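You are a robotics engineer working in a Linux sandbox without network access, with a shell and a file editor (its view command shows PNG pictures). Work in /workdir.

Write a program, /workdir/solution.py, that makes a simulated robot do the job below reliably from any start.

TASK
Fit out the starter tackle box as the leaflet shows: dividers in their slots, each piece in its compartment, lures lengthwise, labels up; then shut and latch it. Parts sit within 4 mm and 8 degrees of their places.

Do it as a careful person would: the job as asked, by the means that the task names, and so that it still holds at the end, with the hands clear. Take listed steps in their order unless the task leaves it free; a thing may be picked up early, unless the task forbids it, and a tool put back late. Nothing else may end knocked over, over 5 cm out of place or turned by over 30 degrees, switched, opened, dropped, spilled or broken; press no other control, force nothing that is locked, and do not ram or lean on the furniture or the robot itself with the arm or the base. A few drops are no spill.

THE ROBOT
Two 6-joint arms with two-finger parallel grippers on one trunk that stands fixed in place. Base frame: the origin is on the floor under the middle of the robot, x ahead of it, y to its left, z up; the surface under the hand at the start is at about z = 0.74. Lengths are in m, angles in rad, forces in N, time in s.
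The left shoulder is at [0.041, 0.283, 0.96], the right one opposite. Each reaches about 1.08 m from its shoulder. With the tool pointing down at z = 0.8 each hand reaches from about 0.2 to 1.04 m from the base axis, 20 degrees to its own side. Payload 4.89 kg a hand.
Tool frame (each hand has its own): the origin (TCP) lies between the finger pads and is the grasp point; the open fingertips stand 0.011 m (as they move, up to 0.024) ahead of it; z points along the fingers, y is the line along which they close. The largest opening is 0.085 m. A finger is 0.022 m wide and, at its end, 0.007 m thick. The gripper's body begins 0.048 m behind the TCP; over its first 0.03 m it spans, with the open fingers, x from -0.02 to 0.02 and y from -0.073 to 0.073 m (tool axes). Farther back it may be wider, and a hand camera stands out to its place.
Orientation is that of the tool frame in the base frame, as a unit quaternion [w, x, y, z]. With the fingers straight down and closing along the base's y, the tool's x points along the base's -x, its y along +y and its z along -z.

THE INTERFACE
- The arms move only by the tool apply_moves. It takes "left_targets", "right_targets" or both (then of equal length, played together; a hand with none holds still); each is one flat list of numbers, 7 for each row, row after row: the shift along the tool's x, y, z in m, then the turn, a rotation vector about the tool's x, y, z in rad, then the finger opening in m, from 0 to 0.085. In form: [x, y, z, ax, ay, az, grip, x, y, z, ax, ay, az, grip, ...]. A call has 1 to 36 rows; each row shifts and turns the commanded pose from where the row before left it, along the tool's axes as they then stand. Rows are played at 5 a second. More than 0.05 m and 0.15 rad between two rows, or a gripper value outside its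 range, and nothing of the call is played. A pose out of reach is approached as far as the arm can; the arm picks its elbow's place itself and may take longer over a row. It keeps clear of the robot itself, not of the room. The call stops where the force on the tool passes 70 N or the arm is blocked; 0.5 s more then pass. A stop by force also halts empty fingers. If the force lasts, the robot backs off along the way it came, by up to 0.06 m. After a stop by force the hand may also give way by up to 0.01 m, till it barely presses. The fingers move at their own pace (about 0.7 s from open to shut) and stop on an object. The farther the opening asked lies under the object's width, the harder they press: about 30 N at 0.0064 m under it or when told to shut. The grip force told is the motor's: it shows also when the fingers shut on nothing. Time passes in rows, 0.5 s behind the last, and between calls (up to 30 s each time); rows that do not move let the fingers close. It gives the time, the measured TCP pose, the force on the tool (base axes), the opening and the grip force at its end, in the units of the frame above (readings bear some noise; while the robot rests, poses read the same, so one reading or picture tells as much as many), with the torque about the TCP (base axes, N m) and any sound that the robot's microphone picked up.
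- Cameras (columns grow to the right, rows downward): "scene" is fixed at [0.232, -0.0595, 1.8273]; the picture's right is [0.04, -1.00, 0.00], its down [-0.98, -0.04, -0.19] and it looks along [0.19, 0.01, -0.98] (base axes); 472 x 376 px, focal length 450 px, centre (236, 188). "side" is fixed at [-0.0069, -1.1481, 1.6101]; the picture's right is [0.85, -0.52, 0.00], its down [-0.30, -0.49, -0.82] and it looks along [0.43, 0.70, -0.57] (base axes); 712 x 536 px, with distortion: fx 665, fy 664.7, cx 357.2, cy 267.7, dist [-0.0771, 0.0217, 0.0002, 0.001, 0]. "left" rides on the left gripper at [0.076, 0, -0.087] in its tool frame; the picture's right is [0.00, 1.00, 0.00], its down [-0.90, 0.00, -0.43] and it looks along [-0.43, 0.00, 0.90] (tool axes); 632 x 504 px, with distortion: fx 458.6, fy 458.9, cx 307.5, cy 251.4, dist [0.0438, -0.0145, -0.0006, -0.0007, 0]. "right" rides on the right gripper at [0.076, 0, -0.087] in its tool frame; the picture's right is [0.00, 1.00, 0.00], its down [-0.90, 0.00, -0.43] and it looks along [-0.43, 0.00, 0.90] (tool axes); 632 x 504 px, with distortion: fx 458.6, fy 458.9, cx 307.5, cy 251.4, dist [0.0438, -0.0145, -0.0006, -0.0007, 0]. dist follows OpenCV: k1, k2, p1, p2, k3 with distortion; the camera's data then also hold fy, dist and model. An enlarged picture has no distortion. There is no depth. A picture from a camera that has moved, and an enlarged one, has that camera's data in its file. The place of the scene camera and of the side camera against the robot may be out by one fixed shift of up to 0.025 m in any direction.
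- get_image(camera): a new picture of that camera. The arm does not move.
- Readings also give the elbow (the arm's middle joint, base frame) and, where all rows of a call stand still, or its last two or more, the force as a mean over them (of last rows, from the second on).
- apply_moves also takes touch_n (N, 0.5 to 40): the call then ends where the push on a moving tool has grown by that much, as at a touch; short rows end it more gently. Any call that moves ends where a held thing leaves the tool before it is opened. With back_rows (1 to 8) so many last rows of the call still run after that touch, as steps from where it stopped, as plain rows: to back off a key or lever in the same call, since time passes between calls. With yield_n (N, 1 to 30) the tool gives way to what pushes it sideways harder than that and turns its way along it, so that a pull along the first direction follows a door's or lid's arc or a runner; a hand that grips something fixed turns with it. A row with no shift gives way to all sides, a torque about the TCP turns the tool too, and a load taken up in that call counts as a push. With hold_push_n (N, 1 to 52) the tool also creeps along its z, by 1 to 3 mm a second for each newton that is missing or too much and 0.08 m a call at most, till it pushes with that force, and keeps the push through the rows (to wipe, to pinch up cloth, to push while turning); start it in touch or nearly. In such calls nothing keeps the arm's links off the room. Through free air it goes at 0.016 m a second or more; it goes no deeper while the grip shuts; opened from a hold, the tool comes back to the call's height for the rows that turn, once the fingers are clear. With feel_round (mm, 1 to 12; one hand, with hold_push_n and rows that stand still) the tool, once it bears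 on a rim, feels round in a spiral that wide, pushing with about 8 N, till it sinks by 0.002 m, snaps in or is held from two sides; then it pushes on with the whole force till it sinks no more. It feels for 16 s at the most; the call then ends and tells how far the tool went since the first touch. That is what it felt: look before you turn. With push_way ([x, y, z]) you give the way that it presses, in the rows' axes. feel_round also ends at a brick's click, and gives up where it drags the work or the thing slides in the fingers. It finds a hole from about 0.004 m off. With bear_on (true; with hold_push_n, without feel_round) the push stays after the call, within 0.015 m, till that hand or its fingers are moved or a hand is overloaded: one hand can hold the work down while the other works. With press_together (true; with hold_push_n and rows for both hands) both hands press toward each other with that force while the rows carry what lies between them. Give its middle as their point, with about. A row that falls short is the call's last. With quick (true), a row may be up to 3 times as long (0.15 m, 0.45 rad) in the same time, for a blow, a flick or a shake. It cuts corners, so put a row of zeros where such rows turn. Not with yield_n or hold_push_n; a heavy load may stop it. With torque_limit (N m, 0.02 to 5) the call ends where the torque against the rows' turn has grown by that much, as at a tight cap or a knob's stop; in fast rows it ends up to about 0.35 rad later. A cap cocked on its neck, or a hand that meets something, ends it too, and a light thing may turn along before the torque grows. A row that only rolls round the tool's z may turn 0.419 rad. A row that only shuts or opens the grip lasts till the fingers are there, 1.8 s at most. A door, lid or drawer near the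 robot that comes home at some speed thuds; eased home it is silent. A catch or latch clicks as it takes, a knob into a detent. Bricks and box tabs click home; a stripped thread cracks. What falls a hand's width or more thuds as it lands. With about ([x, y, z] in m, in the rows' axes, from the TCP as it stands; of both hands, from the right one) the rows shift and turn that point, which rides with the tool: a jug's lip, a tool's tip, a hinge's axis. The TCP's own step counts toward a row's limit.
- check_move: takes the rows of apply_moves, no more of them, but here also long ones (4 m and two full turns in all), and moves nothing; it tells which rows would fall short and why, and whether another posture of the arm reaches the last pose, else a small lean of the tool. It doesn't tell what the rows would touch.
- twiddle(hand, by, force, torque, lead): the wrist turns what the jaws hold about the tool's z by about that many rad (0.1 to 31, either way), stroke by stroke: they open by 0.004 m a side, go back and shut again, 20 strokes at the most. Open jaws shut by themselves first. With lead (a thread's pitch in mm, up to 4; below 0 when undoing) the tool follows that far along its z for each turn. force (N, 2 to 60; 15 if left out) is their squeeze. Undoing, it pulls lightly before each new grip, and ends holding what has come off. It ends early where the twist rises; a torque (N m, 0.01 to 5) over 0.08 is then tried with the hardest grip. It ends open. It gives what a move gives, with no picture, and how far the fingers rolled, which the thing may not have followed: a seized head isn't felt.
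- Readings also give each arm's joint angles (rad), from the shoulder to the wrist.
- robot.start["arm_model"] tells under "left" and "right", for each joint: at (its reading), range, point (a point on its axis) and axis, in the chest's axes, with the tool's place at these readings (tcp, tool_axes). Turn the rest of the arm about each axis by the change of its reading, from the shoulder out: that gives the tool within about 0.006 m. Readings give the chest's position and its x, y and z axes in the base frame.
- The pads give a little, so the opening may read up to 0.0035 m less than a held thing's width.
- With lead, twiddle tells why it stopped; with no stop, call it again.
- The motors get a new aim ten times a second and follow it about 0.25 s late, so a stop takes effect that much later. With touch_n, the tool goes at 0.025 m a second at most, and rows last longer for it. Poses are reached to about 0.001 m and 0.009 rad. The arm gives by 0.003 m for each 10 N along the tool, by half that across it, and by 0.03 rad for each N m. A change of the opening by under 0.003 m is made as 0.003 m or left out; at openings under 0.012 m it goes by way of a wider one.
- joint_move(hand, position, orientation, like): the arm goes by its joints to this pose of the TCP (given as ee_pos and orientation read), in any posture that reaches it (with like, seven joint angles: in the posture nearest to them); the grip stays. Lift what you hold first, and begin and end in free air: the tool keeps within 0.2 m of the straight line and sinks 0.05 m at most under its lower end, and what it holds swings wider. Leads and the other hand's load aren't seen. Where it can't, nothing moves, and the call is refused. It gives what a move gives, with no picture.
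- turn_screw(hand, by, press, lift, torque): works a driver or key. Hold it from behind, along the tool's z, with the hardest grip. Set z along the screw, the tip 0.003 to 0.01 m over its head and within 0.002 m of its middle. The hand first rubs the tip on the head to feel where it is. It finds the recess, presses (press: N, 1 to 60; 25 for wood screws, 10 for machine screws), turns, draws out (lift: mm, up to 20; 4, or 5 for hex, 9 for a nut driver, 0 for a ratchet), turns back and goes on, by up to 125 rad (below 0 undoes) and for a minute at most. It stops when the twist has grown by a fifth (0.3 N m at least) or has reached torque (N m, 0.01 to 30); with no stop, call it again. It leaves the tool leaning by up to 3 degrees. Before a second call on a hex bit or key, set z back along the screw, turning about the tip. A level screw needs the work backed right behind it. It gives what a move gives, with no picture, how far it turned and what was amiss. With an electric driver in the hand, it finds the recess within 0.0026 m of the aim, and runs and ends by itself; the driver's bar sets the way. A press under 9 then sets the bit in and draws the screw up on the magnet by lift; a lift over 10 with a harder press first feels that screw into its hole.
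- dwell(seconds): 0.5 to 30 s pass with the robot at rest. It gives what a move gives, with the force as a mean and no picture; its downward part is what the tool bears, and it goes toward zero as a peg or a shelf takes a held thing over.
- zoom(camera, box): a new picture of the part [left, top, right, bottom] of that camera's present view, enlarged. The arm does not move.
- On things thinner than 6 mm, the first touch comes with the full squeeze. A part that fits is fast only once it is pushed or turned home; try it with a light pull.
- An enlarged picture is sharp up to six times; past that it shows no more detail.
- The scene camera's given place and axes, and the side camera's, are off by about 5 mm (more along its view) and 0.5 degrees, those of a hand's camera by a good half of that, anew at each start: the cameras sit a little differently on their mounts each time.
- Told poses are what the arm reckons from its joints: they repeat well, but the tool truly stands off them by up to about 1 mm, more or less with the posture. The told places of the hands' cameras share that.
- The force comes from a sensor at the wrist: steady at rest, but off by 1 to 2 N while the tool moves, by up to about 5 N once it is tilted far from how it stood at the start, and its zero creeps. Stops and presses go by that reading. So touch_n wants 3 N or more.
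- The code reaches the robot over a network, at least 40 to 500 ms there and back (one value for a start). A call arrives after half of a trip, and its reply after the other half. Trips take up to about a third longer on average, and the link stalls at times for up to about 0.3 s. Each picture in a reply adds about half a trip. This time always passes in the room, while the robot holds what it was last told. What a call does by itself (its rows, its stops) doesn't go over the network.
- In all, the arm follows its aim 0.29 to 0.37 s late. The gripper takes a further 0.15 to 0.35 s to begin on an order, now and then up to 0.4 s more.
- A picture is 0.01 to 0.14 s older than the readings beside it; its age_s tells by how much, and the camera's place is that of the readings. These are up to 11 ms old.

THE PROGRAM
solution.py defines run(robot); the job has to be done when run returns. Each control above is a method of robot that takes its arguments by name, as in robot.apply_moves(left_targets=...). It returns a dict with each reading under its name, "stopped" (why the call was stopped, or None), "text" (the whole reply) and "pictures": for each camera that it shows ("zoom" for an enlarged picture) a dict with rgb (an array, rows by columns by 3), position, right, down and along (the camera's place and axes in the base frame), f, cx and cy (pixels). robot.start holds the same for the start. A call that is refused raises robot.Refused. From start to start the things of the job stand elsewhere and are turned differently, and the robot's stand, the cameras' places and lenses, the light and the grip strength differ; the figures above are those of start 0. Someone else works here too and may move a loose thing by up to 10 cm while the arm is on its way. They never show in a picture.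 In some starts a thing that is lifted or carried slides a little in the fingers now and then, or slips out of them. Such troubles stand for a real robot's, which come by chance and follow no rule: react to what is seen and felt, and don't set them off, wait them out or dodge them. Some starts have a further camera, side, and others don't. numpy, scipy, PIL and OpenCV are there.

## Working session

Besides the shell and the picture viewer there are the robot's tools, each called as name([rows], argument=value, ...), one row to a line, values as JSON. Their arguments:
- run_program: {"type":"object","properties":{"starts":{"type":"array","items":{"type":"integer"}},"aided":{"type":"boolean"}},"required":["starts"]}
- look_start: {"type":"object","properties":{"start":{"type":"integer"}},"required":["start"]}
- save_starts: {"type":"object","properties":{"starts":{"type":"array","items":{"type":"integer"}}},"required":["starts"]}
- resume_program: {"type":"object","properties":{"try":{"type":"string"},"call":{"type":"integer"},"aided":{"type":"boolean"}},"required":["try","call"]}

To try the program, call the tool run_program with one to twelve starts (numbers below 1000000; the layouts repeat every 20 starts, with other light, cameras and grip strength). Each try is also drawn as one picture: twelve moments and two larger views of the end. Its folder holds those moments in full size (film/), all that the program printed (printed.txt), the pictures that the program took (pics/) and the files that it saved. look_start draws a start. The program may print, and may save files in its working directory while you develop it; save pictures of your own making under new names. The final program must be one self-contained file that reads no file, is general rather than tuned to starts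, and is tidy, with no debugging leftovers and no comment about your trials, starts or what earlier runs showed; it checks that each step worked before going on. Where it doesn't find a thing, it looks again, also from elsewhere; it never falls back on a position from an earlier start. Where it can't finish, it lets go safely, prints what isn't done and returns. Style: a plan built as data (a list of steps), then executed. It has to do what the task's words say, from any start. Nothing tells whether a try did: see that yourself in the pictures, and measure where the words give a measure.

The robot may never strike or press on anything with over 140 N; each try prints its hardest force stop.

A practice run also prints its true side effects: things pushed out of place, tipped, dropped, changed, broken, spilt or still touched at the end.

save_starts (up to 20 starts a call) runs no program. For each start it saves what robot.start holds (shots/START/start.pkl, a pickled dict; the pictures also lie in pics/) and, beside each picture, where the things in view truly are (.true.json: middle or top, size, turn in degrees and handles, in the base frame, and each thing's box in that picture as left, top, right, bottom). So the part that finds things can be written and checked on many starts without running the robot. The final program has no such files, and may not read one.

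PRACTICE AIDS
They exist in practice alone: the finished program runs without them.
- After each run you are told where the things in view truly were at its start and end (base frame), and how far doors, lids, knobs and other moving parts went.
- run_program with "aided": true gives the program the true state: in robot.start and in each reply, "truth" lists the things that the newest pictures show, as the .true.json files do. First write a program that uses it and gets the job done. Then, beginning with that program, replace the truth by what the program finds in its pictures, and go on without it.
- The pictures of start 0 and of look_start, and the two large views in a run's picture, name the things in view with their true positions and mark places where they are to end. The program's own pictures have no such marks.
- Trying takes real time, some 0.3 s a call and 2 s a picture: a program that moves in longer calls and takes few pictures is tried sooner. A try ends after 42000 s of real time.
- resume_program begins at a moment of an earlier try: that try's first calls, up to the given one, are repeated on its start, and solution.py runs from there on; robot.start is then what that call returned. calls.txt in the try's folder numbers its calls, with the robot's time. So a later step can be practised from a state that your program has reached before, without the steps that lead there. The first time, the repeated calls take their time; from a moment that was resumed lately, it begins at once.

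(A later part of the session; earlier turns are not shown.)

run_program(starts=[100,102,103,104,105,106,107,108,109,110,111,112], aided=true)

```text
start 100: the program ran to its end; ended at 856 s after 463 calls; force stops 0; side effects: none; picture: runs/020_start100/film.png
truly, at the start (base frame, m): starter tackle box middle [0.495, -0.094, 0.76], turned -110.0 degrees; divider middle [0.53, 0.255, 0.762], turned -90.0 degrees; divider middle [0.53, 0.221, 0.762], turned -90.0 degrees; divider middle [0.53, 0.187, 0.762], turned -90.0 degrees; divider middle [0.53, 0.153, 0.762], turned -90.0 degrees; divider middle [0.53, 0.119, 0.762], turned -90.0 degrees; divider middle [0.53, 0.085, 0.762], turned -90.0 degrees; leader spool middle [0.417, 0.203, 0.749], turned 67.0 degrees; popper middle [0.588, -0.505, 0.749], turned 14.0 degrees; split shot tin middle [0.385, 0.097, 0.75], turned -139.0 degrees; bead jar middle [0.615, 0.186, 0.754], turned -73.0 degrees; bobber middle [0.614, -0.281, 0.756], turned -121.0 degrees; crankbait middle [0.452, -0.296, 0.748], turned 112.0 degrees; crankbait middle [0.313, -0.195, 0.748], turned -27.0 degrees; cannonball sinker middle [0.465, -0.431, 0.753], turned -106.0 degrees; hook tin middle [0.305, 0.007, 0.75], turned -106.0 degrees
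truly, at the end (base frame, m): starter tackle box middle [0.494, -0.094, 0.76], turned -110.0 degrees; divider middle [0.571, -0.063, 0.761], turned -110.0 degrees; divider middle [0.533, -0.166, 0.761], turned -110.0 degrees; divider middle [0.513, -0.042, 0.761], turned -110.0 degrees; divider middle [0.488, -0.111, 0.761], turned -110.0 degrees; divider middle [0.443, -0.056, 0.761], turned -110.0 degrees; divider middle [0.418, -0.125, 0.761], turned -110.0 degrees; leader spool middle [0.58, -0.034, 0.753], turned -20.0 degrees; popper middle [0.588, -0.505, 0.749], turned 14.0 degrees; split shot tin middle [0.52, -0.197, 0.754], turned -21.0 degrees; bead jar middle [0.521, -0.017, 0.758], turned -50.0 degrees; bobber middle [0.5, -0.076, 0.76], turned -20.0 degrees; crankbait middle [0.481, -0.148, 0.754], turned -94.0 degrees; crankbait middle [0.46, -0.013, 0.752], turned -111.0 degrees; cannonball sinker middle [0.514, -0.493, 0.752], turned -150.0 degrees; hook tin middle [0.403, -0.148, 0.754], turned 32.0 degrees

start 102: the program ran to its end; ended at 981 s after 539 calls; force stops 0; side effects: none; picture: runs/020_start102/film.png
truly, at the start (base frame, m): starter tackle box middle [0.63, -0.043, 0.76], turned 149.0 degrees; divider middle [0.607, 0.323, 0.762], turned -67.0 degrees; divider middle [0.62, 0.292, 0.762], turned -67.0 degrees; divider middle [0.633, 0.26, 0.762], turned -67.0 degrees; divider middle [0.646, 0.229, 0.762], turned -67.0 degrees; divider middle [0.659, 0.198, 0.762], turned -67.0 degrees; divider middle [0.673, 0.166, 0.762], turned -67.0 degrees; leader spool middle [0.505, 0.289, 0.749], turned 148.0 degrees; popper middle [0.424, -0.368, 0.749], turned 89.0 degrees; split shot tin middle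 [0.476, 0.15, 0.75], turned 20.0 degrees; bead jar middle [0.439, -0.015, 0.754], turned 52.0 degrees; bobber middle [0.623, -0.246, 0.756], turned -64.0 degrees; crankbait middle [0.792, -0.301, 0.748], turned 79.0 degrees; crankbait middle [0.622, -0.455, 0.748], turned -119.0 degrees; cannonball sinker middle [0.502, -0.281, 0.753], turned -169.0 degrees; hook tin middle [0.858, 0.213, 0.75], turned 55.0 degrees
truly, at the end (base frame, m): starter tackle box middle [0.626, -0.047, 0.76], turned 149.0 degrees; divider middle [0.643, -0.127, 0.761], turned 149.0 degrees; divider middle [0.548, -0.07, 0.761], turned 149.0 degrees; divider middle [0.674, -0.075, 0.761], turned 149.0 degrees; divider middle [0.611, -0.037, 0.761], turned 149.0 degrees; divider middle [0.673, -0.004, 0.761], turned 149.0 degrees; divider middle [0.61, 0.034, 0.761], turned 149.0 degrees; leader spool middle [0.668, -0.143, 0.753], turned -123.0 degrees; popper middle [0.424, -0.368, 0.749], turned 89.0 degrees; split shot tin middle [0.521, -0.052, 0.754], turned -121.0 degrees; bead jar middle [0.693, -0.093, 0.758], turned -137.0 degrees; bobber middle [0.642, -0.058, 0.76], turned -120.0 degrees; crankbait middle [0.572, -0.014, 0.752], turned 150.0 degrees; crankbait middle [0.715, -0.03, 0.752], turned 149.0 degrees; cannonball sinker middle [0.643, 0.014, 0.757], turned 29.0 degrees; hook tin middle [0.586, 0.048, 0.754], turned 60.0 degrees

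start 103: the program ran to its end; ended at 603 s after 471 calls; force stops 0; side effects: none; picture: runs/020_start103/film.png
truly, at the start (base frame, m): starter tackle box middle [0.584, -0.101, 0.76], turned -139.0 degrees; divider middle [0.697, 0.253, 0.762], turned -89.0 degrees; divider middle [0.698, 0.219, 0.762], turned -89.0 degrees; divider middle [0.699, 0.185, 0.762], turned -89.0 degrees; divider middle [0.699, 0.151, 0.762], turned -89.0 degrees; divider middle [0.7, 0.117, 0.762], turned -89.0 degrees; divider middle [0.701, 0.083, 0.762], turned -89.0 degrees; leader spool middle [0.795, 0.177, 0.749], turned 86.0 degrees; popper middle [0.566, -0.285, 0.749], turned 173.0 degrees; split shot tin middle [0.695, 0.314, 0.75], turned 168.0 degrees; bead jar middle [0.531, 0.283, 0.754], turned -19.0 degrees; bobber middle [0.799, -0.016, 0.756], turned -32.0 degrees; crankbait middle [0.701, -0.535, 0.748], turned -73.0 degrees; crankbait middle [0.498, -0.391, 0.748], turned 54.0 degrees; cannonball sinker middle [0.431, -0.37, 0.753], turned -168.0 degrees; hook tin middle [0.511, 0.143, 0.75], turned -140.0 degrees
truly, at the end (base frame, m): starter tackle box middle [0.582, -0.1, 0.76], turned -139.0 degrees; divider middle [0.664, -0.11, 0.761], turned -139.0 degrees; divider middle [0.581, -0.183, 0.761], turned -139.0 degrees; divider middle [0.624, -0.064, 0.761], turned -139.0 degrees; divider middle [0.568, -0.112, 0.761], turned -139.0 degrees; divider middle [0.556, -0.042, 0.761], turned -139.0 degrees; divider middle [0.501, -0.09, 0.761], turned -139.0 degrees; leader spool middle [0.68, -0.093, 0.753], turned -50.0 degrees; popper middle [0.566, -0.285, 0.749], turned 173.0 degrees; split shot tin middle [0.564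, -0.203, 0.754], turned -138.0 degrees; bead jar middle [0.641, -0.049, 0.758], turned -49.0 degrees; bobber middle [0.595, -0.087, 0.76], turned -49.0 degrees; crankbait middle [0.534, -0.143, 0.752], turned -139.0 degrees; crankbait middle [0.59, -0.012, 0.752], turned -139.0 degrees; cannonball sinker middle [0.528, -0.067, 0.757], turned 130.0 degrees; hook tin middle [0.48, -0.104, 0.754], turned -168.0 degrees

start 104: the program ran to its end; ended at 768 s after 480 calls; force stops 0; side effects: none; picture: runs/020_start104/film.png
truly, at the start (base frame, m): starter tackle box middle [0.493, -0.057, 0.76], turned -179.0 degrees; divider middle [0.48, 0.3, 0.762], turned -101.0 degrees; divider middle [0.473, 0.266, 0.762], turned -101.0 degrees; divider middle [0.467, 0.233, 0.762], turned -101.0 degrees; divider middle [0.46, 0.2, 0.762], turned -101.0 degrees; divider middle [0.454, 0.166, 0.762], turned -101.0 degrees; divider middle [0.447, 0.133, 0.762], turned -101.0 degrees; leader spool middle [0.381, 0.393, 0.749], turned -64.0 degrees; popper middle [0.549, -0.394, 0.749], turned -132.0 degrees; split shot tin middle [0.631, 0.412, 0.75], turned 7.0 degrees; bead jar middle [0.325, 0.234, 0.754], turned 35.0 degrees; bobber middle [0.332, -0.135, 0.756], turned 113.0 degrees; crankbait middle [0.354, -0.219, 0.748], turned -113.0 degrees; crankbait middle [0.303, 0.014, 0.748], turned -155.0 degrees; cannonball sinker middle [0.336, -0.339, 0.753], turned -179.0 degrees; hook tin middle [0.326, 0.146, 0.75], turned 17.0 degrees
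truly, at the end (base frame, m): starter tackle box middle [0.494, -0.059, 0.76], turned -179.0 degrees; divider middle [0.55, -0.118, 0.761], turned -179.0 degrees; divider middle [0.44, -0.121, 0.761], turned -179.0 degrees; divider middle [0.549, -0.058, 0.761], turned -179.0 degrees; divider middle [0.476, -0.059, 0.761], turned -179.0 degrees; divider middle [0.511, 0.003, 0.761], turned -179.0 degrees; divider middle [0.437, 0.002, 0.761], turned -179.0 degrees; leader spool middle [0.576, -0.116, 0.753], turned -85.0 degrees; popper middle [0.549, -0.394, 0.749], turned -132.0 degrees; split shot tin middle [0.412, -0.119, 0.754], turned -88.0 degrees; bead jar middle [0.572, -0.062, 0.758], turned -89.0 degrees; bobber middle [0.514, -0.06, 0.76], turned -149.0 degrees; crankbait middle [0.429, -0.06, 0.752], turned -178.0 degrees; crankbait middle [0.557, 0.003, 0.752], turned -179.0 degrees; cannonball sinker middle [0.475, 0.001, 0.757], turned 1.0 degrees; hook tin middle [0.409, 0.0, 0.754], turned 2.0 degrees

start 105: the program ran to its end; ended at 893 s after 511 calls; force stops 0; side effects: none; picture: runs/020_start105/film.png
truly, at the start (base frame, m): starter tackle box middle [0.642, -0.098, 0.76], turned -12.0 degrees; divider middle [0.737, 0.279, 0.762], turned -103.0 degrees; divider middle [0.73, 0.246, 0.762], turned -103.0 degrees; divider middle [0.722, 0.212, 0.762], turned -103.0 degrees; divider middle [0.715, 0.179, 0.762], turned -103.0 degrees; divider middle [0.708, 0.146, 0.762], turned -103.0 degrees; divider middle [0.7, 0.113, 0.762], turned -103.0 degrees; leader spool middle [0.536, 0.136, 0.749], turned -53.0 degrees; popper middle [0.583, -0.492, 0.749], turned -174.0 degrees; split shot tin middle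 [0.44, -0.093, 0.75], turned -163.0 degrees; bead jar middle [0.583, 0.257, 0.754], turned -77.0 degrees; bobber middle [0.446, -0.206, 0.756], turned 24.0 degrees; crankbait middle [0.538, -0.307, 0.748], turned 57.0 degrees; crankbait middle [0.451, -0.308, 0.748], turned 76.0 degrees; cannonball sinker middle [0.81, -0.303, 0.753], turned 47.0 degrees; hook tin middle [0.429, 0.123, 0.75], turned -112.0 degrees
truly, at the end (base frame, m): starter tackle box middle [0.638, -0.102, 0.76], turned -12.0 degrees; divider middle [0.598, -0.03, 0.761], turned -13.0 degrees; divider middle [0.705, -0.054, 0.761], turned -13.0 degrees; divider middle [0.584, -0.09, 0.761], turned -13.0 degrees; divider middle [0.656, -0.106, 0.761], turned -13.0 degrees; divider middle [0.607, -0.158, 0.761], turned -13.0 degrees; divider middle [0.679, -0.173, 0.761], turned -12.0 degrees; leader spool middle [0.568, -0.029, 0.753], turned 73.0 degrees; popper middle [0.583, -0.492, 0.749], turned -174.0 degrees; split shot tin middle [0.736, -0.06, 0.754], turned 38.0 degrees; bead jar middle [0.556, -0.083, 0.758], turned 78.0 degrees; bobber middle [0.619, -0.099, 0.76], turned 78.0 degrees; crankbait middle [0.7, -0.115, 0.752], turned -12.0 degrees; crankbait middle [0.562, -0.148, 0.752], turned -13.0 degrees; cannonball sinker middle [0.643, -0.167, 0.757], turned -102.0 degrees; hook tin middle [0.703, -0.179, 0.754], turned -16.0 degrees

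start 106: the program ran to its end; ended at 558 s after 308 calls; force stops 0; side effects: kit shot is still touched; picture: runs/020_start106/film.png
truly, at the start (base frame, m): starter tackle box middle [0.516, -0.012, 0.76], turned 17.0 degrees; divider middle [0.594, 0.352, 0.762], turned -94.0 degrees; divider middle [0.592, 0.318, 0.762], turned -94.0 degrees; divider middle [0.59, 0.284, 0.762], turned -94.0 degrees; divider middle [0.588, 0.25, 0.762], turned -94.0 degrees; divider middle [0.586, 0.216, 0.762], turned -94.0 degrees; divider middle [0.584, 0.182, 0.762], turned -94.0 degrees; leader spool middle [0.425, 0.318, 0.749], turned 143.0 degrees; popper middle [0.432, -0.244, 0.749], turned 97.0 degrees; split shot tin middle [0.326, 0.099, 0.75], turned 137.0 degrees; bead jar middle [0.448, 0.169, 0.754], turned -31.0 degrees; bobber middle [0.696, -0.138, 0.756], turned -173.0 degrees; crankbait middle [0.675, -0.291, 0.748], turned 41.0 degrees; crankbait middle [0.341, -0.003, 0.748], turned -106.0 degrees; cannonball sinker middle [0.324, -0.216, 0.753], turned -46.0 degrees; hook tin middle [0.74, 0.112, 0.75], turned 159.0 degrees
truly, at the end (base frame, m): starter tackle box middle [0.517, -0.009, 0.76], turned 17.0 degrees; divider middle [0.447, 0.033, 0.761], turned 17.0 degrees; divider middle [0.552, 0.066, 0.761], turned 17.0 degrees; divider middle [0.465, -0.025, 0.761], turned 17.0 degrees; divider middle [0.534, -0.004, 0.761], turned 17.0 degrees; divider middle [0.518, -0.073, 0.761], turned -163.0 degrees; divider middle [0.588, -0.051, 0.761], turned -163.0 degrees; leader spool middle [0.425, 0.024, 0.753], turned 12.0 degrees; popper middle [0.432, -0.244, 0.749], turned 97.0 degrees; split shot tin middle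 [0.326, 0.1, 0.82], turned 138.0 degrees; bead jar middle [0.448, 0.169, 0.754], turned -31.0 degrees; bobber middle [0.696, -0.138, 0.756], turned -173.0 degrees; crankbait middle [0.675, -0.291, 0.748], turned 41.0 degrees; crankbait middle [0.341, -0.003, 0.748], turned -106.0 degrees; cannonball sinker middle [0.324, -0.216, 0.753], turned -46.0 degrees; hook tin middle [0.74, 0.112, 0.75], turned 159.0 degrees
CRASH

start 107: the program ran to its end; ended at 446 s after 284 calls; force stops 0; side effects: none; picture: runs/020_start107/film.png
truly, at the start (base frame, m): starter tackle box middle [0.582, -0.009, 0.76], turned -49.0 degrees; divider middle [0.796, 0.288, 0.762], turned -86.0 degrees; divider middle [0.799, 0.254, 0.762], turned -86.0 degrees; divider middle [0.802, 0.22, 0.762], turned -86.0 degrees; divider middle [0.804, 0.186, 0.762], turned -86.0 degrees; divider middle [0.807, 0.152, 0.762], turned -86.0 degrees; divider middle [0.809, 0.118, 0.762], turned -86.0 degrees; leader spool middle [0.461, 0.283, 0.749], turned -138.0 degrees; popper middle [0.521, -0.383, 0.749], turned 36.0 degrees; split shot tin middle [0.691, 0.317, 0.75], turned -82.0 degrees; bead jar middle [0.607, 0.274, 0.754], turned 137.0 degrees; bobber middle [0.577, -0.301, 0.756], turned -27.0 degrees; crankbait middle [0.79, -0.18, 0.748], turned 3.0 degrees; crankbait middle [0.615, -0.204, 0.748], turned -17.0 degrees; cannonball sinker middle [0.49, -0.191, 0.753], turned 29.0 degrees; hook tin middle [0.521, 0.436, 0.75], turned -152.0 degrees
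truly, at the end (base frame, m): starter tackle box middle [0.574, -0.019, 0.76], turned -48.0 degrees; divider middle [0.583, 0.063, 0.761], turned -48.0 degrees; divider middle [0.656, -0.019, 0.761], turned 132.0 degrees; divider middle [0.537, 0.023, 0.761], turned 132.0 degrees; divider middle [0.6, -0.049, 0.745], turned 42.0 degrees; divider middle [0.517, -0.046, 0.761], turned -48.0 degrees; divider middle [0.566, -0.1, 0.761], turned -47.0 degrees; leader spool middle [0.499, 0.152, 0.749], turned -49.0 degrees; popper middle [0.521, -0.383, 0.749], turned 36.0 degrees; split shot tin middle [0.691, 0.317, 0.75], turned -82.0 degrees; bead jar middle [0.607, 0.274, 0.754], turned 137.0 degrees; bobber middle [0.577, -0.301, 0.756], turned -27.0 degrees; crankbait middle [0.79, -0.18, 0.748], turned 3.0 degrees; crankbait middle [0.615, -0.204, 0.748], turned -17.0 degrees; cannonball sinker middle [0.49, -0.191, 0.753], turned 29.0 degrees; hook tin middle [0.521, 0.436, 0.75], turned -152.0 degrees
CRASH

start 108: the program ran to its end; ended at 801 s after 480 calls; force stops 0; side effects: none; picture: runs/020_start108/film.png
truly, at the start (base frame, m): starter tackle box middle [0.436, 0.058, 0.76], turned -106.0 degrees; divider middle [0.571, 0.398, 0.762], turned -90.0 degrees; divider middle [0.571, 0.364, 0.762], turned -90.0 degrees; divider middle [0.571, 0.33, 0.762], turned -90.0 degrees; divider middle [0.571, 0.296, 0.762], turned -90.0 degrees; divider middle [0.571, 0.262, 0.762], turned -90.0 degrees; divider middle [0.571, 0.228, 0.762], turned -90.0 degrees; leader spool middle [0.417, 0.328, 0.749], turned 39.0 degrees; popper middle [0.517, -0.164, 0.749], turned 17.0 degrees; split shot tin middle [0.738, 0.303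, 0.75], turned 121.0 degrees; bead jar middle [0.679, 0.431, 0.754], turned -138.0 degrees; bobber middle [0.338, -0.154, 0.756], turned 75.0 degrees; crankbait middle [0.726, -0.023, 0.748], turned -175.0 degrees; crankbait middle [0.432, -0.325, 0.748], turned 137.0 degrees; cannonball sinker middle [0.602, -0.34, 0.753], turned -78.0 degrees; hook tin middle [0.565, 0.508, 0.75], turned -136.0 degrees
truly, at the end (base frame, m): starter tackle box middle [0.427, 0.05, 0.76], turned -100.0 degrees; divider middle [0.496, 0.094, 0.761], turned -100.0 degrees; divider middle [0.477, -0.015, 0.761], turned -100.0 degrees; divider middle [0.436, 0.104, 0.761], turned -100.0 degrees; divider middle [0.423, 0.033, 0.761], turned -100.0 degrees; divider middle [0.37, 0.079, 0.761], turned -100.0 degrees; divider middle [0.357, 0.007, 0.761], turned -100.0 degrees; leader spool middle [0.496, 0.126, 0.753], turned -12.0 degrees; popper middle [0.517, -0.164, 0.749], turned 17.0 degrees; split shot tin middle [0.472, -0.041, 0.765], turned 81.0 degrees; bead jar middle [0.448, 0.131, 0.758], turned -8.0 degrees; bobber middle [0.431, 0.069, 0.76], turned -10.0 degrees; crankbait middle [0.408, -0.005, 0.752], turned -110.0 degrees; crankbait middle [0.378, 0.126, 0.752], turned -100.0 degrees; cannonball sinker middle [0.363, 0.042, 0.757], turned 170.0 degrees; hook tin middle [0.345, -0.019, 0.754], turned -151.0 degrees

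start 109: the program ran to its end; ended at 731 s after 471 calls; force stops 0; side effects: none; picture: runs/020_start109/film.png
truly, at the start (base frame, m): starter tackle box middle [0.553, -0.103, 0.76], turned 63.0 degrees; divider middle [0.67, 0.251, 0.762], turned -68.0 degrees; divider middle [0.683, 0.22, 0.762], turned -68.0 degrees; divider middle [0.696, 0.188, 0.762], turned -68.0 degrees; divider middle [0.708, 0.157, 0.762], turned -68.0 degrees; divider middle [0.721, 0.125, 0.762], turned -68.0 degrees; divider middle [0.734, 0.094, 0.762], turned -68.0 degrees; leader spool middle [0.464, 0.223, 0.749], turned 125.0 degrees; popper middle [0.405, -0.389, 0.749], turned -81.0 degrees; split shot tin middle [0.544, 0.174, 0.75], turned 144.0 degrees; bead jar middle [0.494, 0.089, 0.754], turned -70.0 degrees; bobber middle [0.431, -0.282, 0.756], turned 37.0 degrees; crankbait middle [0.481, -0.4, 0.748], turned 86.0 degrees; crankbait middle [0.431, -0.483, 0.748], turned 168.0 degrees; cannonball sinker middle [0.714, -0.46, 0.753], turned -6.0 degrees; hook tin middle [0.549, 0.287, 0.75], turned -43.0 degrees
truly, at the end (base frame, m): starter tackle box middle [0.562, -0.112, 0.76], turned 64.0 degrees; divider middle [0.483, -0.135, 0.761], turned -116.0 degrees; divider middle [0.531, -0.036, 0.761], turned 64.0 degrees; divider middle [0.538, -0.162, 0.761], turned -116.0 degrees; divider middle [0.57, -0.096, 0.761], turned 64.0 degrees; divider middle [0.609, -0.155, 0.761], turned -115.0 degrees; divider middle [0.641, -0.089, 0.761], turned -115.0 degrees; leader spool middle [0.467, -0.159, 0.753], turned -22.0 degrees; popper middle [0.405, -0.389, 0.749], turned -81.0 degrees; split shot tin middle [0.542, -0.012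, 0.754], turned -26.0 degrees; bead jar middle [0.521, -0.182, 0.758], turned -169.0 degrees; bobber middle [0.555, -0.13, 0.76], turned 154.0 degrees; crankbait middle [0.59, -0.056, 0.752], turned 64.0 degrees; crankbait middle [0.589, -0.196, 0.752], turned 64.0 degrees; cannonball sinker middle [0.625, -0.123, 0.757], turned -26.0 degrees; hook tin middle [0.655, -0.066, 0.754], turned 64.0 degrees

start 110: the program ran to its end; ended at 805 s after 520 calls; force stops 0; side effects: none; picture: runs/020_start110/film.png
truly, at the start (base frame, m): starter tackle box middle [0.54, 0.023, 0.76], turned -167.0 degrees; divider middle [0.63, 0.355, 0.762], turned -90.0 degrees; divider middle [0.63, 0.321, 0.762], turned -90.0 degrees; divider middle [0.63, 0.287, 0.762], turned -90.0 degrees; divider middle [0.63, 0.253, 0.762], turned -90.0 degrees; divider middle [0.63, 0.219, 0.762], turned -90.0 degrees; divider middle [0.63, 0.185, 0.762], turned -90.0 degrees; leader spool middle [0.795, 0.145, 0.749], turned -46.0 degrees; popper middle [0.55, -0.15, 0.749], turned 166.0 degrees; split shot tin middle [0.473, 0.236, 0.75], turned 141.0 degrees; bead jar middle [0.731, 0.425, 0.754], turned 80.0 degrees; bobber middle [0.507, -0.385, 0.756], turned 35.0 degrees; crankbait middle [0.57, -0.319, 0.748], turned -26.0 degrees; crankbait middle [0.731, -0.332, 0.748], turned -15.0 degrees; cannonball sinker middle [0.689, -0.127, 0.753], turned -4.0 degrees; hook tin middle [0.721, 0.343, 0.75], turned 103.0 degrees
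truly, at the end (base frame, m): starter tackle box middle [0.543, 0.022, 0.76], turned -167.0 degrees; divider middle [0.61, -0.024, 0.761], turned -167.0 degrees; divider middle [0.504, -0.05, 0.761], turned -167.0 degrees; divider middle [0.596, 0.035, 0.761], turned -167.0 degrees; divider middle [0.525, 0.018, 0.761], turned -167.0 degrees; divider middle [0.546, 0.086, 0.761], turned -167.0 degrees; divider middle [0.475, 0.069, 0.761], turned -167.0 degrees; leader spool middle [0.634, -0.02, 0.753], turned -78.0 degrees; popper middle [0.55, -0.15, 0.749], turned 166.0 degrees; split shot tin middle [0.481, -0.057, 0.754], turned -76.0 degrees; bead jar middle [0.623, 0.041, 0.758], turned -77.0 degrees; bobber middle [0.561, 0.026, 0.76], turned -76.0 degrees; crankbait middle [0.48, 0.008, 0.752], turned -166.0 degrees; crankbait middle [0.591, 0.096, 0.752], turned -168.0 degrees; cannonball sinker middle [0.511, 0.077, 0.757], turned 104.0 degrees; hook tin middle [0.451, 0.062, 0.754], turned 169.0 degrees

start 111: the program ran to its end; ended at 639 s after 477 calls; force stops 0; side effects: none; picture: runs/020_start111/film.png
truly, at the start (base frame, m): starter tackle box middle [0.67, -0.047, 0.76], turned -108.0 degrees; divider middle [0.732, 0.353, 0.762], turned -99.0 degrees; divider middle [0.726, 0.319, 0.762], turned -99.0 degrees; divider middle [0.721, 0.286, 0.762], turned -99.0 degrees; divider middle [0.715, 0.252, 0.762], turned -99.0 degrees; divider middle [0.71, 0.219, 0.762], turned -99.0 degrees; divider middle [0.704, 0.185, 0.762], turned -99.0 degrees; leader spool middle [0.95, 0.263, 0.749], turned 123.0 degrees; popper middle [0.543, -0.254, 0.749], turned -86.0 degrees; split shot tin middle [0.61, 0.319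, 0.75], turned -12.0 degrees; bead jar middle [0.483, 0.129, 0.754], turned 79.0 degrees; bobber middle [0.66, -0.385, 0.756], turned 149.0 degrees; crankbait middle [0.555, -0.403, 0.748], turned -92.0 degrees; crankbait middle [0.858, -0.283, 0.748], turned 105.0 degrees; cannonball sinker middle [0.682, -0.258, 0.753], turned 165.0 degrees; hook tin middle [0.564, 0.408, 0.75], turned -51.0 degrees
truly, at the end (base frame, m): starter tackle box middle [0.667, -0.049, 0.76], turned -107.0 degrees; divider middle [0.741, -0.014, 0.761], turned -106.0 degrees; divider middle [0.708, -0.119, 0.761], turned -107.0 degrees; divider middle [0.682, 0.004, 0.761], turned -107.0 degrees; divider middle [0.661, -0.066, 0.761], turned -106.0 degrees; divider middle [0.613, -0.014, 0.761], turned -106.0 degrees; divider middle [0.592, -0.084, 0.761], turned -106.0 degrees; leader spool middle [0.752, 0.014, 0.753], turned -16.0 degrees; popper middle [0.543, -0.254, 0.749], turned -86.0 degrees; split shot tin middle [0.702, -0.147, 0.754], turned -16.0 degrees; bead jar middle [0.693, 0.033, 0.758], turned -15.0 degrees; bobber middle [0.671, -0.031, 0.76], turned -17.0 degrees; crankbait middle [0.647, -0.111, 0.752], turned -107.0 degrees; crankbait middle [0.627, 0.031, 0.752], turned -109.0 degrees; cannonball sinker middle [0.602, -0.048, 0.757], turned -111.0 degrees; hook tin middle [0.589, -0.11, 0.754], turned -107.0 degrees

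start 112: the program ran to its end; ended at 754 s after 472 calls; force stops 0; side effects: none; picture: runs/020_start112/film.png
truly, at the start (base frame, m): starter tackle box middle [0.549, -0.091, 0.76], turned 79.0 degrees; divider middle [0.515, 0.27, 0.762], turned -95.0 degrees; divider middle [0.512, 0.237, 0.762], turned -95.0 degrees; divider middle [0.509, 0.203, 0.762], turned -95.0 degrees; divider middle [0.505, 0.169, 0.762], turned -95.0 degrees; divider middle [0.502, 0.135, 0.762], turned -95.0 degrees; divider middle [0.499, 0.101, 0.762], turned -95.0 degrees; leader spool middle [0.344, 0.258, 0.749], turned 172.0 degrees; popper middle [0.31, -0.475, 0.749], turned -141.0 degrees; split shot tin middle [0.521, 0.388, 0.75], turned 22.0 degrees; bead jar middle [0.716, 0.258, 0.754], turned 123.0 degrees; bobber middle [0.414, -0.288, 0.756], turned 162.0 degrees; crankbait middle [0.34, -0.32, 0.748], turned 138.0 degrees; crankbait middle [0.458, -0.417, 0.748], turned 105.0 degrees; cannonball sinker middle [0.348, -0.171, 0.753], turned 95.0 degrees; hook tin middle [0.644, 0.12, 0.75], turned -35.0 degrees
truly, at the end (base frame, m): starter tackle box middle [0.55, -0.091, 0.76], turned 78.0 degrees; divider middle [0.479, -0.132, 0.761], turned 78.0 degrees; divider middle [0.511, 0.222, 0.757], turned 93.0 degrees; divider middle [0.508, 0.202, 0.762], turned -95.0 degrees; divider middle [0.562, -0.048, 0.745], turned 82.0 degrees; divider middle [0.606, -0.121, 0.761], turned -103.0 degrees; divider middle [0.622, -0.05, 0.761], turned -102.0 degrees; leader spool middle [0.476, -0.164, 0.753], turned 132.0 degrees; popper middle [0.31, -0.475, 0.749], turned -141.0 degrees; split shot tin middle [0.5, 0.001, 0.754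], turned -13.0 degrees; bead jar middle [0.533, -0.178, 0.758], turned -14.0 degrees; bobber middle [0.548, -0.108, 0.76], turned -73.0 degrees; crankbait middle [0.564, -0.029, 0.754], turned 77.0 degrees; crankbait middle [0.597, -0.165, 0.752], turned 78.0 degrees; cannonball sinker middle [0.615, -0.085, 0.757], turned -12.0 degrees; hook tin middle [0.624, -0.019, 0.754], turned 76.0 degrees
```

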